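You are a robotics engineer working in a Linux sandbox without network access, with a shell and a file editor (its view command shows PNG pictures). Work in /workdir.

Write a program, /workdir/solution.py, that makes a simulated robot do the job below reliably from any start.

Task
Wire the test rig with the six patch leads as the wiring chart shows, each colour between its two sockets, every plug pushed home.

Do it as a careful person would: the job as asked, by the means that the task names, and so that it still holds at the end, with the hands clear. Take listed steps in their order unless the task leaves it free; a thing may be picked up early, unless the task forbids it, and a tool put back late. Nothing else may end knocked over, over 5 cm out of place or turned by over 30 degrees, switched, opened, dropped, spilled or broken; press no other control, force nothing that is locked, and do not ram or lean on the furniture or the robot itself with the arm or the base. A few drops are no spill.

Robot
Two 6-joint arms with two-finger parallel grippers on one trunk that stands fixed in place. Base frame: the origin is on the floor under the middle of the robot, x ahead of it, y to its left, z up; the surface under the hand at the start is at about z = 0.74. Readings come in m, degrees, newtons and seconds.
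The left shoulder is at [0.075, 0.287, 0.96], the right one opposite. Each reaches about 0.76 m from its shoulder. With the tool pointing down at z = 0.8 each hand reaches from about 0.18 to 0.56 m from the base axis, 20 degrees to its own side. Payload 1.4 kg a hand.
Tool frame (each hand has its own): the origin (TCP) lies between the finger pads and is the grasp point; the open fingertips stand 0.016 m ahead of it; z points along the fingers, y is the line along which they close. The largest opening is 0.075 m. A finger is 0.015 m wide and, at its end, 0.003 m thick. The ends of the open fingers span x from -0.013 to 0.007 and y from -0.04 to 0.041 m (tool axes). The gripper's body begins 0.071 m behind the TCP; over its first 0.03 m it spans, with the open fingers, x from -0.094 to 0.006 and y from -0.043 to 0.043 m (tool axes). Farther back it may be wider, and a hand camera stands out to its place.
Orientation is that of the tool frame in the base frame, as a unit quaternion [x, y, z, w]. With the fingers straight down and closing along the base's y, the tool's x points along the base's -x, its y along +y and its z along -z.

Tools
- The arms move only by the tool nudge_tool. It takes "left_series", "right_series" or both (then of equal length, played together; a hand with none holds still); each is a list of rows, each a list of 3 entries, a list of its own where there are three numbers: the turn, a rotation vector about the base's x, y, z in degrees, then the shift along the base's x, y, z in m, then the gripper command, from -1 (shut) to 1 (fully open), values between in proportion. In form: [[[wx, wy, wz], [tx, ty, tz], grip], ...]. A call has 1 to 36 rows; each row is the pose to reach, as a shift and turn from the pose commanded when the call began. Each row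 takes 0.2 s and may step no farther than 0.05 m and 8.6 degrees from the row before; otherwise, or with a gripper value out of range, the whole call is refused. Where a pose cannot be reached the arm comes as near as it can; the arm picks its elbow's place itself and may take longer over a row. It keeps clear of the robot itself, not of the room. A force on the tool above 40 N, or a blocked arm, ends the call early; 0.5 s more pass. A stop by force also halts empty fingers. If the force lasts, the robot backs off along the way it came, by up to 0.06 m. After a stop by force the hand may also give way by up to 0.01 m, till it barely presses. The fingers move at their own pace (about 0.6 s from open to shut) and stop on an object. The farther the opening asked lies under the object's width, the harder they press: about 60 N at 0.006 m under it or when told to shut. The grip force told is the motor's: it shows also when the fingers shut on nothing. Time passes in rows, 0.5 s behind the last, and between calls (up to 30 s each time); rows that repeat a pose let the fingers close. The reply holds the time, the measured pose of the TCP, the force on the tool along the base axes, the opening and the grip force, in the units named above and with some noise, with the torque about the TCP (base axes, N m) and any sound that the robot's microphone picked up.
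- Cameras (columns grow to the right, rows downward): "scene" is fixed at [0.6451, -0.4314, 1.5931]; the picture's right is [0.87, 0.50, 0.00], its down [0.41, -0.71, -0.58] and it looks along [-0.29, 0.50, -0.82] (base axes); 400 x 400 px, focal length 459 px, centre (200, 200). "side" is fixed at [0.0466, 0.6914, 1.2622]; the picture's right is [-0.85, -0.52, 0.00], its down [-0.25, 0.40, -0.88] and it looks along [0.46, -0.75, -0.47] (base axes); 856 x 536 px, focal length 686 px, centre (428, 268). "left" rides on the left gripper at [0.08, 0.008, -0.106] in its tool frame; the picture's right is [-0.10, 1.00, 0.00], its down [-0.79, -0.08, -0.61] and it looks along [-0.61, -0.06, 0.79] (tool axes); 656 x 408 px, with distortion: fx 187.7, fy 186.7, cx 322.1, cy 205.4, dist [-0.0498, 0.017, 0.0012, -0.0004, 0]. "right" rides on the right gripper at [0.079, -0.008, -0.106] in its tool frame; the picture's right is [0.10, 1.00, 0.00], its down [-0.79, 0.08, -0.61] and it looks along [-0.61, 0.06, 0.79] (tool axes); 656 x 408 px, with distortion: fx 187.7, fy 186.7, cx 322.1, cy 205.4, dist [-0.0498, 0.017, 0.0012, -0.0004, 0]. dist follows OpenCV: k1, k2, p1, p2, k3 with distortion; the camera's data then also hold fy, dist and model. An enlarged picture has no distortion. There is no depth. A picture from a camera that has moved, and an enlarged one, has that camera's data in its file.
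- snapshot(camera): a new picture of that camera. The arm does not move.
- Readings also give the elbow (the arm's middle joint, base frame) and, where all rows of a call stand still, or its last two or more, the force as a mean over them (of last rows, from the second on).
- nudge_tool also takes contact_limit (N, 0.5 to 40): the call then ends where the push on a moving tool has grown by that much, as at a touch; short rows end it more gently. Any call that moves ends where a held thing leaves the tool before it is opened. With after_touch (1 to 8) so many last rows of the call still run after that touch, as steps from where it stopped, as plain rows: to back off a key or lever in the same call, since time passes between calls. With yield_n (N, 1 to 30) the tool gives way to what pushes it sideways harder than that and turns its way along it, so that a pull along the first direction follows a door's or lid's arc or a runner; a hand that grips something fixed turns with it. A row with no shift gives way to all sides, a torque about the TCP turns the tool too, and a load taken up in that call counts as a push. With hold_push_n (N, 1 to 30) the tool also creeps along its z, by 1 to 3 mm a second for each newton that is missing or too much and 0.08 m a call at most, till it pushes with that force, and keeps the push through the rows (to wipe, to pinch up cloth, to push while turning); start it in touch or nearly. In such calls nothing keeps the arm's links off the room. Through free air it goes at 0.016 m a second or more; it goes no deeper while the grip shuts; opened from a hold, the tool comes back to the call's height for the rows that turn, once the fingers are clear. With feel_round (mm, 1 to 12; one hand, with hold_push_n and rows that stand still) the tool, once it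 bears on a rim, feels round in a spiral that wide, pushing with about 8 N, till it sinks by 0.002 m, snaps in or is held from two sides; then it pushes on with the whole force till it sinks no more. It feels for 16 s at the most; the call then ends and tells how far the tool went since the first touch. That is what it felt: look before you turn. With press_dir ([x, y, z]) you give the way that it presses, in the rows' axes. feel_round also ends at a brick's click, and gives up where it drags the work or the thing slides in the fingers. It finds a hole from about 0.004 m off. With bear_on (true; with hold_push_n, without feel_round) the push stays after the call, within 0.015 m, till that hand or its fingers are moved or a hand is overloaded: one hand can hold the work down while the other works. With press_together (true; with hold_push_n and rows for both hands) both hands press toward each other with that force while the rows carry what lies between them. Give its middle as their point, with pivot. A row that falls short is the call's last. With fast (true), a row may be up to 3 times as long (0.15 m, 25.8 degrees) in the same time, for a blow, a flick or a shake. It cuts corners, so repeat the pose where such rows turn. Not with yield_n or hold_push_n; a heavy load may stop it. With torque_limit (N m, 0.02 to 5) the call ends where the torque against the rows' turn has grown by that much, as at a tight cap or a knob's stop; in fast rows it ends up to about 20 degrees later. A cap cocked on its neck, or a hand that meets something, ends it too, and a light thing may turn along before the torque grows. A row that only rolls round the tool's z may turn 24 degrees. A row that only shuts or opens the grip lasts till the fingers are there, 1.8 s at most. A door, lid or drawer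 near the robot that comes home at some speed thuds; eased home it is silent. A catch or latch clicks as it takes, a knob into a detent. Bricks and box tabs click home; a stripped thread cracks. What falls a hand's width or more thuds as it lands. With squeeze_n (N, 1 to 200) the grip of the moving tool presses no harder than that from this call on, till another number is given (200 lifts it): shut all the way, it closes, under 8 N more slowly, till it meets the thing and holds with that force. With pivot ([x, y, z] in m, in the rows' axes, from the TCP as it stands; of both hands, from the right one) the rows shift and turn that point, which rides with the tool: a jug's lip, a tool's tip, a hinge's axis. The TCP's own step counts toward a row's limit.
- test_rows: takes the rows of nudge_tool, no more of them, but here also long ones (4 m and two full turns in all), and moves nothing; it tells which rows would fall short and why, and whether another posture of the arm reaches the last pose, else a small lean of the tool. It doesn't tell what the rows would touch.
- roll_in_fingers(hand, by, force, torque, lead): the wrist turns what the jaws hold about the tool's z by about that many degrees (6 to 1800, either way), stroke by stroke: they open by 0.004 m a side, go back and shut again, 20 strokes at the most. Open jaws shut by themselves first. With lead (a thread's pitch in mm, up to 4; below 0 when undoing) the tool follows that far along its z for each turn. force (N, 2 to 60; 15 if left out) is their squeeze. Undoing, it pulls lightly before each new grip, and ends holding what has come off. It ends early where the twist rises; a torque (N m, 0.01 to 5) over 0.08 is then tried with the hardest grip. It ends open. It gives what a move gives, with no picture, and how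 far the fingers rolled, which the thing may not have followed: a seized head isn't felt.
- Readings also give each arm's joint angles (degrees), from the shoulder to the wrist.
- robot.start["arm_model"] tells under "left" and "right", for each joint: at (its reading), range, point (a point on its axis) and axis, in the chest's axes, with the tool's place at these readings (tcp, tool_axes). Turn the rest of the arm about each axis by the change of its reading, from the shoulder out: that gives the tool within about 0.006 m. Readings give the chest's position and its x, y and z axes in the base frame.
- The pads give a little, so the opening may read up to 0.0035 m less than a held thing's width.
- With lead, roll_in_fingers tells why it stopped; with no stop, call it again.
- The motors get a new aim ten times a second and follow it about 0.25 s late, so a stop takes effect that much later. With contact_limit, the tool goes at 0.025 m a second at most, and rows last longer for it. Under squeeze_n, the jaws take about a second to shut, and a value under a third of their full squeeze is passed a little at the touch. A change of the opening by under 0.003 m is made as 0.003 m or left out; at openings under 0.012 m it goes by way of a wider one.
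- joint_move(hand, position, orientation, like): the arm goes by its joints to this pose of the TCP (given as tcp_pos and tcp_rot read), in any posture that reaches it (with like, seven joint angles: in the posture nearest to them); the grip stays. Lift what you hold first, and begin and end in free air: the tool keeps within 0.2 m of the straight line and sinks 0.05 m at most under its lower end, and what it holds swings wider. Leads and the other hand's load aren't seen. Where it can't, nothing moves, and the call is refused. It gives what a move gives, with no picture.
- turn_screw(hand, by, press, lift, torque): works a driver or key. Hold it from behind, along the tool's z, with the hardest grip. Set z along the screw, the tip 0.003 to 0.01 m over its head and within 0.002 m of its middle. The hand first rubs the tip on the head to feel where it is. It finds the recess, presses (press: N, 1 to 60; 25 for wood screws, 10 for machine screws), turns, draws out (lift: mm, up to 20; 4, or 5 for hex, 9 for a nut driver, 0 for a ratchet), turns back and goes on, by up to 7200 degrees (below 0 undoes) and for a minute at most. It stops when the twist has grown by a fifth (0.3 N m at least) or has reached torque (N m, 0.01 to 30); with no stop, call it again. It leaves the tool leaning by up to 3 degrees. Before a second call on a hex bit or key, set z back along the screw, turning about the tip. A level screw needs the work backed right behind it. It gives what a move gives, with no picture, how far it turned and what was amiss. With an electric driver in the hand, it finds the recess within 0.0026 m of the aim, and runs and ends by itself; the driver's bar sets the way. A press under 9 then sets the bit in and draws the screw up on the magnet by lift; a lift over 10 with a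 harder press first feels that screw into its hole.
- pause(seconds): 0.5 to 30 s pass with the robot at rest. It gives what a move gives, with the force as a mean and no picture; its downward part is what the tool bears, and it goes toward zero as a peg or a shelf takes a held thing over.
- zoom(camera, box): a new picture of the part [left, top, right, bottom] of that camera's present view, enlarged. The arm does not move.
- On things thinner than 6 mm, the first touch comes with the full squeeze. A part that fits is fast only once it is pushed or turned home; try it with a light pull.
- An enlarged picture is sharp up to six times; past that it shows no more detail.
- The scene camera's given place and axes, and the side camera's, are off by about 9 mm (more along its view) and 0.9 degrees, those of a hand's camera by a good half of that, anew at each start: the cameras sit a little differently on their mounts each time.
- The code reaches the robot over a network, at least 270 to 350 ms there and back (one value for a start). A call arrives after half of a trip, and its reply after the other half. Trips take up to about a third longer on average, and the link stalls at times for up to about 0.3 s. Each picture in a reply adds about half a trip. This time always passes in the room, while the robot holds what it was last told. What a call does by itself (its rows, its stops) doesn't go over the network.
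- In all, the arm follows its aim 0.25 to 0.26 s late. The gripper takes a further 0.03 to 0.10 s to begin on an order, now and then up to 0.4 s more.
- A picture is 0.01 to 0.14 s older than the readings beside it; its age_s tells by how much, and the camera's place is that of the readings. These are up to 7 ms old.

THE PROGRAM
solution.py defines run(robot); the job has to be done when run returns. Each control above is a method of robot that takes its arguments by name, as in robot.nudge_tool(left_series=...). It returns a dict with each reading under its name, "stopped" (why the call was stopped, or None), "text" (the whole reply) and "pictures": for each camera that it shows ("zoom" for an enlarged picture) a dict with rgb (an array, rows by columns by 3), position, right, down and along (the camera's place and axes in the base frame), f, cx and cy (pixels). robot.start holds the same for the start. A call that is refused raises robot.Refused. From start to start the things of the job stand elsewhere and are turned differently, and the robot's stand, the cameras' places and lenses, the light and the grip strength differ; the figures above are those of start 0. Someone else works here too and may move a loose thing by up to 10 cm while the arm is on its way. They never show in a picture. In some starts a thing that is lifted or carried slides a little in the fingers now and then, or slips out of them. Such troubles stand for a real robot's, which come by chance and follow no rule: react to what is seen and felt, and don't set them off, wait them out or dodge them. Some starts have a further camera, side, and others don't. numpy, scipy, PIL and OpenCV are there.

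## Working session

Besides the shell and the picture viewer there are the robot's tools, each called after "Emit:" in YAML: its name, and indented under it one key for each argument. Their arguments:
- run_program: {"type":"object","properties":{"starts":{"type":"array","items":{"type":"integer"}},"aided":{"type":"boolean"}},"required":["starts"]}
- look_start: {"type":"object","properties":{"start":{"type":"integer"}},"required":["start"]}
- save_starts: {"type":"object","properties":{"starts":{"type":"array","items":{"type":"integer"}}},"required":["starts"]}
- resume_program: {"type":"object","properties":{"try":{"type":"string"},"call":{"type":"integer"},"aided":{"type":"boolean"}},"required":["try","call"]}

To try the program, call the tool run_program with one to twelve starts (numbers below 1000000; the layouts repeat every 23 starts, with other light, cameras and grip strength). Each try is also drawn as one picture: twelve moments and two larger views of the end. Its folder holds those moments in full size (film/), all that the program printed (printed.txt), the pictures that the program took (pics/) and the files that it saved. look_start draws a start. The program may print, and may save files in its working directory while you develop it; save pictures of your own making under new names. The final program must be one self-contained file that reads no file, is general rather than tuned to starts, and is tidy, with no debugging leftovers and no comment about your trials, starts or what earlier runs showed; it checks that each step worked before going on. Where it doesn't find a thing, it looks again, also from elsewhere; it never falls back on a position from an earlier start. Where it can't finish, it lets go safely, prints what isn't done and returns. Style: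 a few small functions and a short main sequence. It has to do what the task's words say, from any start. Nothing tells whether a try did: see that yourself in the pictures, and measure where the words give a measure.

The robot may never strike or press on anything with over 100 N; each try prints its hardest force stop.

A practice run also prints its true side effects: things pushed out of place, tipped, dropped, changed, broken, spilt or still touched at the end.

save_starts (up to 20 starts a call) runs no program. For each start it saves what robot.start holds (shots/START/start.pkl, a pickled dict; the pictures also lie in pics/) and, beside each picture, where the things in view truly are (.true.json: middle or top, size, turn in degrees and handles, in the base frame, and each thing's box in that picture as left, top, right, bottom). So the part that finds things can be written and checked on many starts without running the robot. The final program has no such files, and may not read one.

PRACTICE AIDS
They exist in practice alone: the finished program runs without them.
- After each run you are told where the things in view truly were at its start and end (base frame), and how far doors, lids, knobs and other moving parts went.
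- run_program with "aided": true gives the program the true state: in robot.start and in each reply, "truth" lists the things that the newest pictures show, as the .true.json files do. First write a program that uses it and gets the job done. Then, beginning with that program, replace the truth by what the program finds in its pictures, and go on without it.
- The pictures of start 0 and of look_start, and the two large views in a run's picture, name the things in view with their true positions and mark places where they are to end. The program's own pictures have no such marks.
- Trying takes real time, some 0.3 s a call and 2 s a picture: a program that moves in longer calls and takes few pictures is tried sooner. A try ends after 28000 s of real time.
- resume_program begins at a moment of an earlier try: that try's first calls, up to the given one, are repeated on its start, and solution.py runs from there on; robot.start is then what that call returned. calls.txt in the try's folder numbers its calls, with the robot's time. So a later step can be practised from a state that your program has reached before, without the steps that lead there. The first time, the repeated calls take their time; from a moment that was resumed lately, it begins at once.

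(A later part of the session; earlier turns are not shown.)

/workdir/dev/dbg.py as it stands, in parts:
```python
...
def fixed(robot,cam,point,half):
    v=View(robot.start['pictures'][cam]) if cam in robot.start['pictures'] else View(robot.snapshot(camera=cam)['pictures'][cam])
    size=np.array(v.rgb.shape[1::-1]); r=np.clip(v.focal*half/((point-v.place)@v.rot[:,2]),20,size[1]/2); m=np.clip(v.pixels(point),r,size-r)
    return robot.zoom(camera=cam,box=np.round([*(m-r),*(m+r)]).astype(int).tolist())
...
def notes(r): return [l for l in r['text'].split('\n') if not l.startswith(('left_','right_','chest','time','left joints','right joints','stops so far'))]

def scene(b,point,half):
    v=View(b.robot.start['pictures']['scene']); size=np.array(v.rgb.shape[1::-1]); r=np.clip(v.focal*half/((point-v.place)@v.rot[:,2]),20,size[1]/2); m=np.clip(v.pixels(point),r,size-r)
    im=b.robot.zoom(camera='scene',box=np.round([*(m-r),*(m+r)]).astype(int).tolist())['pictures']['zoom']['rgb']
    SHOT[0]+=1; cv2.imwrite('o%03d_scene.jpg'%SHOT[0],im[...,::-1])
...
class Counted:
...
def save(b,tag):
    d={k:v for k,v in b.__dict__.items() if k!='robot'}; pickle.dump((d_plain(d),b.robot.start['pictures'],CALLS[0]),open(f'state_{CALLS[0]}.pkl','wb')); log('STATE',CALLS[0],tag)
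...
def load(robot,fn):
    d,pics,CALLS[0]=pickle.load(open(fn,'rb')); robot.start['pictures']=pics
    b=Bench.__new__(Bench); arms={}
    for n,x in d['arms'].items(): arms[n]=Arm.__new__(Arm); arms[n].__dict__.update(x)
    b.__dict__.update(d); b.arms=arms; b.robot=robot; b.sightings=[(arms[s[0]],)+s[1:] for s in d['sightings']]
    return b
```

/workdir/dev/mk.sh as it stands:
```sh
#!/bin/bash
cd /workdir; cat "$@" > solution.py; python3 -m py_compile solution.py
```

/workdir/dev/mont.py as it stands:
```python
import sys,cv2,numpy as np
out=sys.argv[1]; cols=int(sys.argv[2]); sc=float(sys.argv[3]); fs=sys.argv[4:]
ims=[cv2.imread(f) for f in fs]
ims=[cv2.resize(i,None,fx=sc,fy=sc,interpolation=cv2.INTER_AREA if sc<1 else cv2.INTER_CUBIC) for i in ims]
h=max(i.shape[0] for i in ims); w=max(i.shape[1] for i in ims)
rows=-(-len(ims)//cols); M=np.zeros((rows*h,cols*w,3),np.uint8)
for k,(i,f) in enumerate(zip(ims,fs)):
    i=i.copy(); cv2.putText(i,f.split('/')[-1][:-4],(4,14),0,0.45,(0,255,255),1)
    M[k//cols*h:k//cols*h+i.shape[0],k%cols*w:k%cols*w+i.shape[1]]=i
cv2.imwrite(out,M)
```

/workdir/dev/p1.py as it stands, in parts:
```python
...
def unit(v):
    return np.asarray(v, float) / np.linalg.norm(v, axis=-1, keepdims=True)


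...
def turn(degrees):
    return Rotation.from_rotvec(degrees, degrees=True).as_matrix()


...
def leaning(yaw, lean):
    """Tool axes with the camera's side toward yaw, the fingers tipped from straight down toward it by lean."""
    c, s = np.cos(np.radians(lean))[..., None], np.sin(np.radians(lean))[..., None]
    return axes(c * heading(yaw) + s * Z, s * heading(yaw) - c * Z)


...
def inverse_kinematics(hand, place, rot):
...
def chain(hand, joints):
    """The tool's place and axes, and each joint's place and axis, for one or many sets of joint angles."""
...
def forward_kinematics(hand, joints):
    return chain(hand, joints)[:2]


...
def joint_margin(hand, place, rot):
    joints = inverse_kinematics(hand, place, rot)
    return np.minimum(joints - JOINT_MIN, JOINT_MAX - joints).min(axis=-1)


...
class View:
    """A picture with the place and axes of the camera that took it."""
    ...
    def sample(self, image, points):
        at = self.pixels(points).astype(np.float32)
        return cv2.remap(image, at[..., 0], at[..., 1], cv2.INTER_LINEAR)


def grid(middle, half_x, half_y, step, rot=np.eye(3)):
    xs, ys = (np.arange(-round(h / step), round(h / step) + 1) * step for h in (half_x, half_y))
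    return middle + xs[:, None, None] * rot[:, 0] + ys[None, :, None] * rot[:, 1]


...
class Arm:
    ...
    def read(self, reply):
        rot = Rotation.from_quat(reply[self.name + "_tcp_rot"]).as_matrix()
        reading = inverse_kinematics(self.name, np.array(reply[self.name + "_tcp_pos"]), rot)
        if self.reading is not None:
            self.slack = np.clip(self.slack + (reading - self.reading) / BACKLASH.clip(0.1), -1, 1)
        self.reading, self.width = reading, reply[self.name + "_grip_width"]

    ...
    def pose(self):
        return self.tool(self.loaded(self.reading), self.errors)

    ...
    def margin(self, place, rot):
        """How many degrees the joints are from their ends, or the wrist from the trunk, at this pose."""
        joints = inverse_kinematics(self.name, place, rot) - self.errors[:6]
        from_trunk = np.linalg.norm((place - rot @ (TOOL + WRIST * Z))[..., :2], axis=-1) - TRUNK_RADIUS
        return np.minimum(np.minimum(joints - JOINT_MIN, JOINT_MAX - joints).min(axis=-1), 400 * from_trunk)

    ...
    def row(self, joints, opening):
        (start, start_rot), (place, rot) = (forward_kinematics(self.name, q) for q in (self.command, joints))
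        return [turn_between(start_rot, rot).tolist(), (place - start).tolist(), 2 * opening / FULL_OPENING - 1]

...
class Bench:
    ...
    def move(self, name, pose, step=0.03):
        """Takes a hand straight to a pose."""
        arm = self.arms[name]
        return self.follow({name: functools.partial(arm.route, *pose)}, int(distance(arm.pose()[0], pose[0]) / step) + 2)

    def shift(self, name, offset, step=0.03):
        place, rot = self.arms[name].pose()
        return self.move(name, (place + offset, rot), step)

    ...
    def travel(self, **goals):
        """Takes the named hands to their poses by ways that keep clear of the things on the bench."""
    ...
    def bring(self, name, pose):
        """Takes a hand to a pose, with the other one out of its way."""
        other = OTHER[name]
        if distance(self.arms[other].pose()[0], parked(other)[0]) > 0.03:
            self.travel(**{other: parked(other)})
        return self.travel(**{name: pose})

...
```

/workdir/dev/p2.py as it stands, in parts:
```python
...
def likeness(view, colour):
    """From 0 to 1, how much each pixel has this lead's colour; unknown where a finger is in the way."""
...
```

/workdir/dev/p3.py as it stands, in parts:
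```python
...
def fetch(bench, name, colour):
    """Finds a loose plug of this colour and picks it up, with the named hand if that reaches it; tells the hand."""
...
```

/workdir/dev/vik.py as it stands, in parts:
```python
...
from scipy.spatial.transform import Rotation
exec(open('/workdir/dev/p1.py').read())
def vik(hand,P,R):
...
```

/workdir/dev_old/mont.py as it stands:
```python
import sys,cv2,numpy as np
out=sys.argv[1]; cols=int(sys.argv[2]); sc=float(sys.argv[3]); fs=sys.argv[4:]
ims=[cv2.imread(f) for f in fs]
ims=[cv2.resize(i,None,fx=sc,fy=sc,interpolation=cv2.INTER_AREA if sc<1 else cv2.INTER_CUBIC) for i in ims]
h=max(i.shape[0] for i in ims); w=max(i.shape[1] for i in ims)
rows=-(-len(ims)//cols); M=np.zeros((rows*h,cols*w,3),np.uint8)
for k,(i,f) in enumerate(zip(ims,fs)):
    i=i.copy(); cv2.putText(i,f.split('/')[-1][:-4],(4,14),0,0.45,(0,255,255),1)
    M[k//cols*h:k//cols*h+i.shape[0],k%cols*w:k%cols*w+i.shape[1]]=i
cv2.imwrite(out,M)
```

View /workdir/v/a.png

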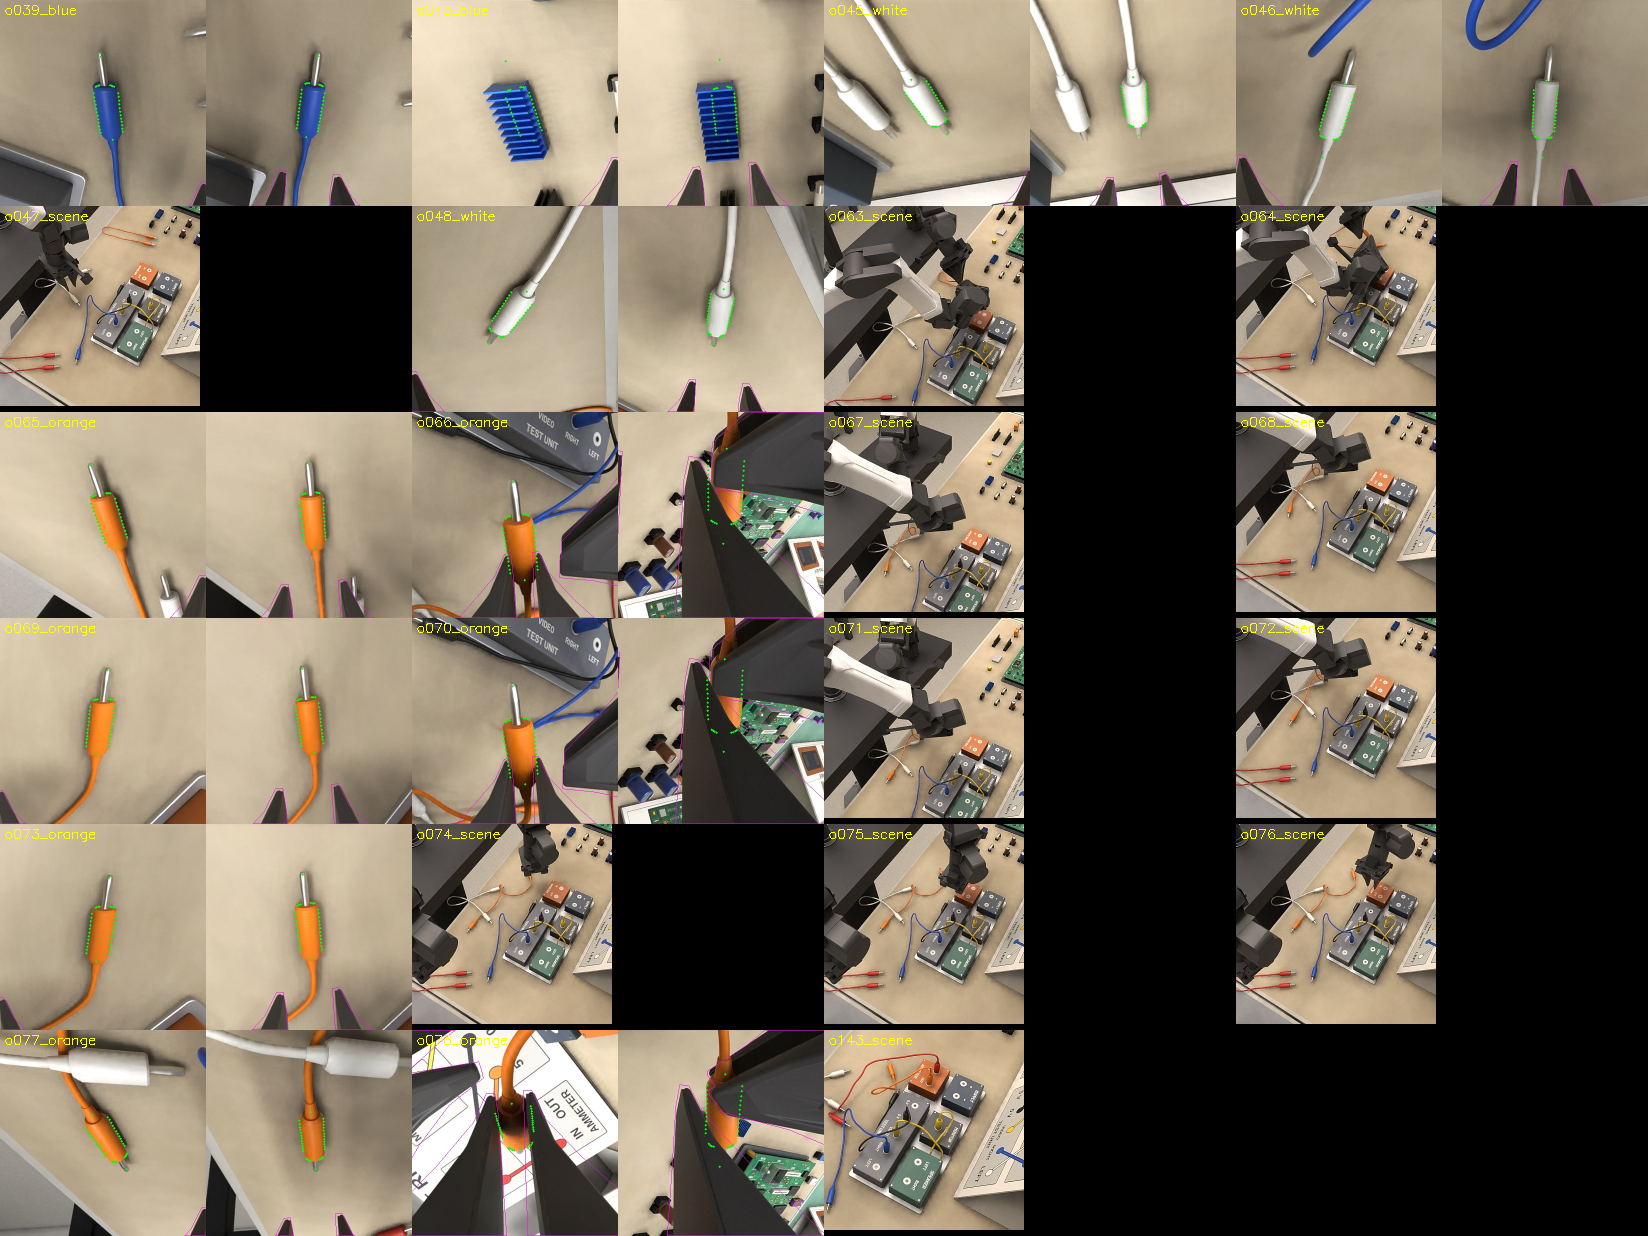

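```bash
cd /workdir; grep -h NOTE runs/019_start0/log.txt | grep -v "stops so far\|snap" | cut -d' ' -f3- | sed 's/[0-9.]\+/N/g' | sort | uniq -c | sort -rn | head -5 | cut -c1-420; grep "1449.4" runs/019_start0/log.txt | head -1
cat > dev/lo.py <<'E'
import pickle,os
os.chdir('/tmp')
exec(open('/workdir/dev/p1.py').read()+open('/workdir/dev/p2.py').read())
def overlay(*a): pass
def log(*a): pass
def lo(fn):
    vs,f,u=pickle.load(open(fn,'rb'))[:3]; out=[]
    for pic,p,r,*rest in vs:
        pic=dict(pic,rgb=cv2.imdecode(pic['rgb'],1).astype(np.float32)/0.85); v=View(pic,p,r); v.fingers=rest[0] if rest else []; out.append(v)
    return out,f,u
def strip(v,f,u,colour,step=0.0002):
    aside=unit(np.cross(u,v.place-f)); pts=grid(f-0.012*u,0.034,0.012,step,np.column_stack([u,aside,aside]))
    a=np.clip(v.sample(v.rgb,pts),0,255).astype(np.uint8)[...,::-1]; b=np.repeat((np.nan_to_num(v.sample(likeness(v,colour),pts))*255).astype(np.uint8)[...,None],3,2)
    for im in (a,b):
        for k in (-1,1): im[::4,round(60+k*31.25)]=(0,255,0)
        im[230,::4]=(0,255,0)
    return np.hstack([a,b])
E
python3 - <<'E'
exec(open('/workdir/dev/lo.py').read())
ims=[]
for k,c in ((39,'blue'),(46,'white'),(73,'orange'),(19,'black'),(33,'blue'),(45,'white'),(43,'blue')):
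    vs,f,u=lo('/workdir/runs/019_start0/o%03d.pkl'%k); ims.append(np.vstack([strip(v,f,u,c) for v in vs]))
cv2.imwrite('/workdir/v/a.png',np.hstack(ims))
E
```

```text
     14 None ["right hand out of reach, approached as far as the arm can: row N (row N: the arm would meet the robot's body; short by N m and N degrees)"]
      5 None ["left hand out of reach, approached as far as the arm can: row N (row N: the arm would meet the robot's body; short by N m and N degrees)"]
      4 None ['right hand out of reach, approached as far as the arm can: row N (row N: joint N at its end (N is at the shoulder); short by N m and N degrees)']
      1 None ['left hand out of reach, approached as far as the arm can: row N (row N: joint N at its end (N is at the shoulder); short by N m and N degrees)']
NOTE 1449.4 stopped in row 5 (right hand): the force on the tool passed its limit at 40 N (the readings are from after the stop); the commanded pose is now the measured one ['heard: snap', 'stops so far: 1, the hardest at 40 N', 'stopped in row 5 (right hand): the force on the tool passed its limit at 40 N (the readings are from after the stop); the commanded pose is now the measured one']
```

View /workdir/v/a.png

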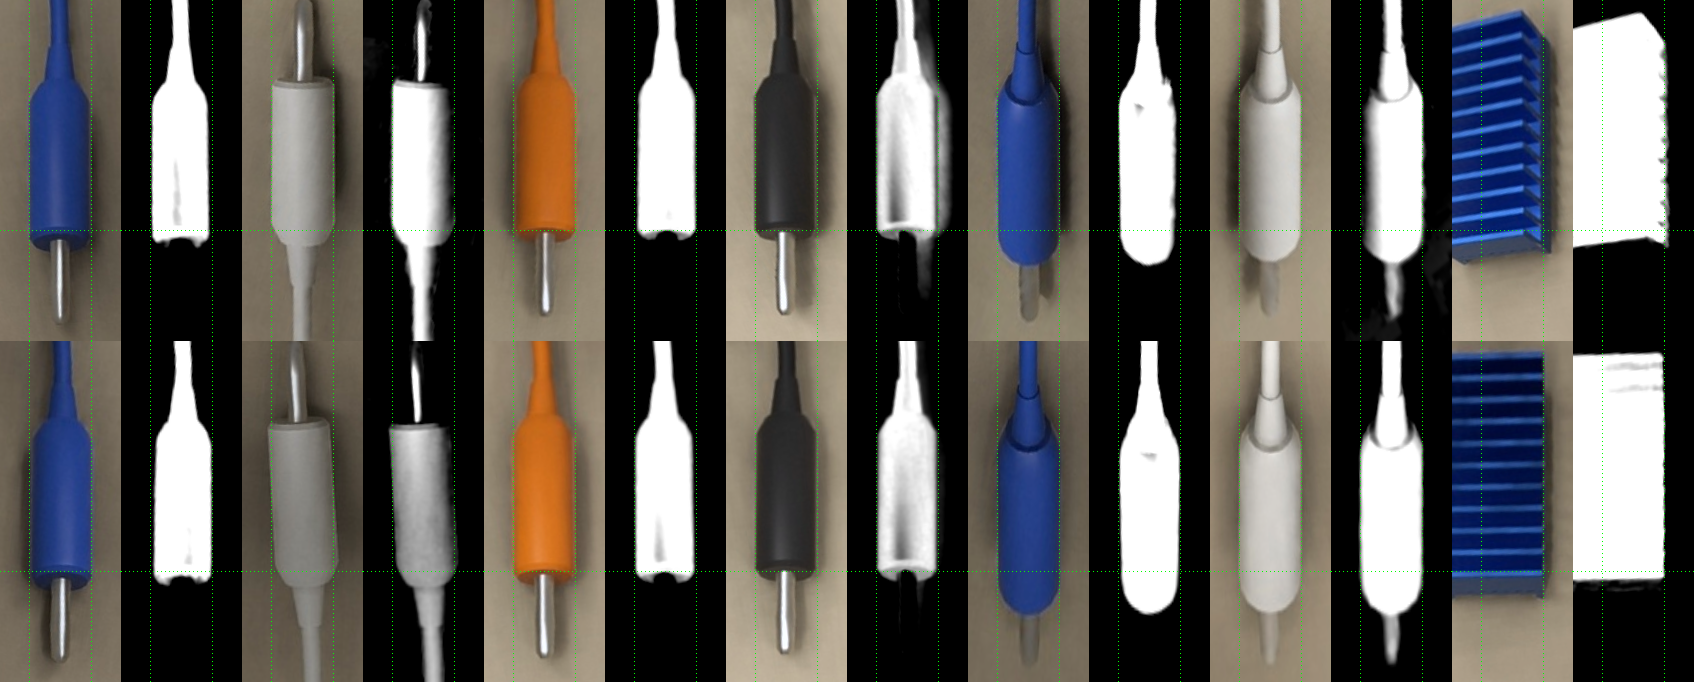

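```bash
cd /workdir; cat > dev/e15.py <<'E'


def run(robot):
    robot=Counted(robot); np.set_printoptions(suppress=True,precision=3,linewidth=200,legacy='1.25')
    b=load(robot,'/workdir/runs/018_start0/state_135.pkl'); rng=np.random.default_rng(0); n='right'; arm=b.arms[n]
    b.bring(n,(np.array([0.33,-0.15,0.95]),leaning(180,-10)))
    data=[]
    for call in range(130):
        while True:
            if call%2: R=leaning(rng.uniform(70,290),rng.uniform(-40,15)); P=np.array([rng.uniform(.16,.3),rng.uniform(-.3,.15),rng.uniform(.755,.98)])
            else: R=turn(rng.uniform(-70,70)*Z)@turn(rng.uniform(105,165)*Y)@turn(rng.uniform(-180,180)*Z); P=np.array([rng.uniform(.2,.33),rng.uniform(-.25,.15),rng.uniform(.85,.95)])
            poses=[(P+k*0.012*X,R) for k in range(10,-5,-1)]
            if min(joint_margin(n,*p) for p in poses)>2: break
        qs=[inverse_kinematics(n,*p) for p in poses]
        pre=list(np.linspace(arm.command,qs[0],5)[1:-1])
        try: r=robot.test_rows(right_series=[arm.row(q,0.022) for q in pre+qs])
        except robot.Refused as e: log('refused',str(e)[:100]); continue
        data.append((poses,r['text']))
        if call<4: log(r['text'][:700])
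    pickle.dump(data,open('probe.pkl','wb'))
    p,R=forward_kinematics(n,arm.reading); t=b.reply['time']
    r=robot.joint_move(hand=n,position=p.tolist(),orientation=Rotation.from_matrix(R).as_quat().tolist()); log(r['time']-t,notes(r),p,r[n+'_tcp_pos'])
    arm.command=arm.reading; arm.read(r); b.shift(n,0.03*X); log(arm.command-arm.reading); b.shift(n,0.03*Z); log(arm.command-arm.reading)
    hand=fetch(b,n,'blue'); a=b.arms[hand]
    for z in (0.95,1.05,1.12):
        b.travel(**{hand:(np.array([0.36,-0.2,z]),leaning(180,-30))}); fixed(robot,'side',np.array([0.36,-0.2,0.92]),0.22); log(z,b.reply['time'],a.margin(*a.pose()))
    b.move(hand,(np.array([0.33,-0.1,1.12]),leaning(180,-30))); fixed(robot,'side',np.array([0.33,-0.1,0.92]),0.22)
    for z in (1.0,0.88):
        b.move(hand,(np.array([0.33,-0.1,z]),leaning(180,-30)),0.02); fixed(robot,'side',np.array([0.33,-0.1,0.92]),0.22)
    scene(b,np.array([0.33,-0.1,0.75]),0.2); save(b,'x')
E
dev/mk.sh dev/p1.py dev/p2.py dev/p3.py dev/p4.py dev/dbg.py dev/e15.py
```

```text
(no output)
```

Emit:
resume_program:
  try: "018_start0"
  call: 135
  aided: true

```text
start 0: the program ran to its end; ended at 351 s after 160 calls; force stops 0; side effects: rig blue a is still touched; picture: runs/020_start0/film.png
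truly, at the start (base frame, m): red patch lead middle [0.254, -0.335, 0.742]; red plug middle [0.354, -0.288, 0.746], turned 124.0 degrees; red plug middle [0.335, -0.259, 0.746], turned 124.0 degrees; orange patch lead middle [0.279, 0.238, 0.742]; orange plug middle [0.39, 0.243, 0.746], turned 101.0 degrees; orange plug middle [0.383, 0.276, 0.746], turned 101.0 degrees; black patch lead middle [0.371, -0.047, 0.744]; black plug middle [0.353, 0.063, 0.746], turned -157.0 degrees; black plug middle [0.322, 0.049, 0.746], turned -157.0 degrees; yellow patch lead middle [0.298, -0.048, 0.742]; yellow plug middle [0.319, -0.157, 0.746], turned 20.0 degrees; yellow plug middle [0.351, -0.145, 0.746], turned 20.0 degrees; white patch lead middle [0.397, 0.208, 0.742]; white plug middle [0.501, 0.18, 0.746], turned 78.0 degrees; white plug middle [0.508, 0.214, 0.746], turned 78.0 degrees; blue patch lead middle [0.347, -0.213, 0.742]
truly, at the end (base frame, m): red patch lead middle [0.254, -0.335, 0.742]; red plug middle [0.354, -0.288, 0.746], turned 124.0 degrees; red plug middle [0.335, -0.259, 0.746], turned 124.0 degrees; orange patch lead middle [0.279, 0.238, 0.742]; orange plug middle [0.39, 0.243, 0.746], turned 101.0 degrees; orange plug middle [0.383, 0.276, 0.746], turned 101.0 degrees; black patch lead middle [0.371, -0.047, 0.744]; black plug middle [0.353, 0.063, 0.746], turned -157.0 degrees; black plug middle [0.322, 0.049, 0.746], turned -157.0 degrees; yellow patch lead middle [0.511, -0.032, 0.799]; yellow plug middle [0.448, -0.06, 0.783], turned -36.0 degrees; yellow plug middle [0.512, -0.004, 0.783], turned 48.0 degrees; white patch lead middle [0.397, 0.208, 0.742]; white plug middle [0.501, 0.18, 0.746], turned 78.0 degrees; white plug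 middle [0.508, 0.214, 0.746], turned 78.0 degrees; blue patch lead middle [0.234, -0.09, 0.805]
```

```bash
cd /workdir; cut -c1-420 runs/020_start0/log.txt | head -40; D=runs/020_start0; python3 dev/mont.py v/a.png 4 0.6 $(ls $D/pics/*zoom.png | tail -7)
```

```text
every row is in reach
every row is in reach
right hand would fall short: row 10, 11, 12, 13, 14, 15, 16, 17, 18 (row 10: the arm would meet the robot's body; short by 0.007 m and 0.0 degrees; no clear posture reaches the last pose from here; it does with the tool turned by [-6.0, -8.0, -11.0] degrees about the base axes)
every row is in reach
50.60000000000002 [] [0.3364, -0.1436, 0.9512] [0.3348, -0.1447, 0.95]
[-0.1092, 0.3677, -0.283, 0.0614, 0.1413, -0.2342]
[-0.11, -0.6729, -0.6862, 0.5448, 0.1468, -0.2192]
  options [(5.81, 'left', [0.446, -0.212], [1.0, -0.2]), (-2.4, 'right', [0.446, -0.212], [1.0, -0.2]), (5.82, 'left', [0.441, -0.245], [1.0, -0.2]), (-2.39, 'right', [0.441, -0.245], [1.0, -0.2])]
  located [0.4547, -0.2462, 0.7459] [0.9954, -0.0937, 0.0183] up -0.0013 0.6875 0.75
  grasp right 0.075 [0.4257, -0.2434, 0.7554] -61.0482
  shut 334.3 [0.109, -0.3437, 2.5948] 0.0105
0.95 337.6 50.8213
1.05 339.8 28.0015
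1.12 341.6 11.1981
STATE 295 x
```

View /workdir/v/a.png

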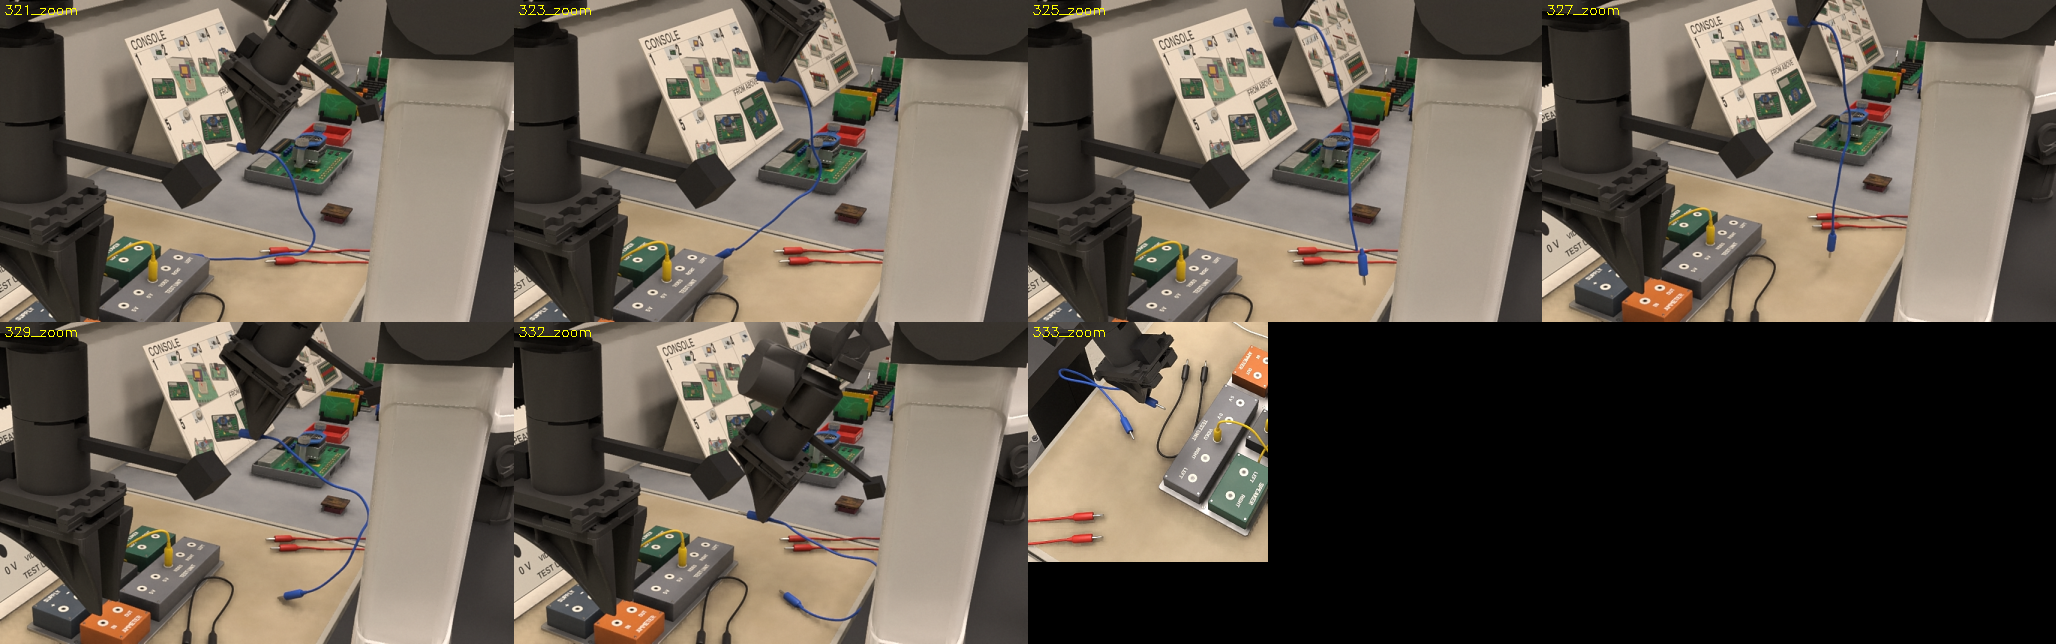

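```bash
cd /workdir; cat > dev/t12.py <<'E'
exec(open('/workdir/dev/lo.py').read())
import re
np.set_printoptions(suppress=True,precision=3,linewidth=200)
data=pickle.load(open('/workdir/runs/020_start0/probe.pkl','rb')); B=[]; OK=[]
for poses,t in data:
    m=re.search(r'short: row ([\d, ]+)\(row (\d+): ([^;]*);( short by ([\d.]+) m)?',t)
    if not m: OK+=poses; continue
    rows=[int(x)-4 for x in m.group(1).replace(',',' ').split()]; rows=[r for r in rows if r>=0]
    if 'body' not in m.group(3): print(t[:150]); continue
    if not rows: OK+=poses; continue
    if rows[0]>0 and rows[-1]==14: OK+=poses[:rows[0]]; B.append(poses[rows[0]])
    else: print('?',rows)
print(len(B),len(OK))
def pts(P,R):
    q=inverse_kinematics('right',P,R); j=chain('right',q)[2]
    return dict(cam=P+R@[0.09,0,-0.115],body=P+R@[-0.094,0,-0.085],j5=j[4],j4=j[3],elb=j[2],tip=P)
for P,R in sorted(B,key=lambda p:p[0][1])[:60]:
    d=pts(P,R); k=sorted(('cam','body','j5','j4','tip'),key=lambda k:d[k][0])[:2]; print(*[f'{a} {d[a]}' for a in k])
pickle.dump((B,OK),open('/tmp/bo.pkl','wb'))
E
python3 dev/t12.py
```

```text
31 1798
body [ 0.19  -0.249  0.912] tip [ 0.196 -0.289  0.792]
cam [ 0.142 -0.192  1.011] tip [ 0.158 -0.272  0.89 ]
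cam [ 0.171 -0.21   0.851] j4 [ 0.206 -0.154  1.037]
body [ 0.128 -0.145  0.972] j5 [ 0.134 -0.189  1.056]
j4 [ 0.087 -0.279  1.064] cam [ 0.104 -0.286  0.882]
j4 [ 0.152 -0.326  1.057] j5 [ 0.163 -0.329  0.984]
j5 [ 0.173 -0.103  0.884] j4 [ 0.184 -0.084  0.954]
cam [ 0.17  -0.128  0.862] tip [ 0.238 -0.21   0.763]
j4 [ 0.103 -0.235  1.093] cam [ 0.117 -0.256  0.913]
cam [ 0.089 -0.186  0.877] j4 [ 0.163 -0.212  1.055]
cam [ 0.089 -0.258  1.006] j4 [ 0.163 -0.222  1.171]
cam [ 0.115 -0.256  0.941] j4 [ 0.205 -0.359  1.007]
cam [ 0.095 -0.189  0.987] tip [ 0.172 -0.141  0.872]
cam [ 0.163 -0.235  0.843] j4 [ 0.177 -0.198  1.023]
j4 [ 0.105 -0.189  1.011] j5 [ 0.126 -0.138  0.961]
body [ 0.139 -0.033  0.892] j5 [0.164 0.01  0.973]
cam [ 0.092 -0.152  0.938] tip [ 0.178 -0.09   0.838]
cam [ 0.143 -0.022  0.91 ] tip [ 0.185 -0.084  0.785]
body [ 0.058 -0.014  0.931] j5 [ 0.059 -0.053  1.018]
cam [ 0.165 -0.104  0.831] j4 [ 0.232 -0.101  1.008]
cam [ 0.16  -0.177  0.857] j4 [ 0.174 -0.118  1.031]
cam [0.09  0.023 0.931] tip [ 0.181 -0.033  0.831]
j4 [ 0.145 -0.161  1.032] cam [ 0.167 -0.143  0.851]
cam [ 0.157 -0.082  0.856] tip [ 0.234 -0.005  0.758]
cam [ 0.106 -0.116  0.91 ] j4 [ 0.146 -0.064  1.082]
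cam [0.076 0.051 0.92 ] tip [0.178 0.027 0.818]
j4 [ 0.13  -0.019  1.014] j5 [0.14  0.023 0.953]
cam [ 0.128 -0.037  0.914] j4 [0.176 0.038 1.075]
cam [0.089 0.122 0.886] tip [0.19  0.07  0.794]
cam [0.067 0.069 0.87 ] j4 [0.158 0.076 1.047]
cam [0.111 0.172 0.948] tip [0.176 0.127 0.825]
```

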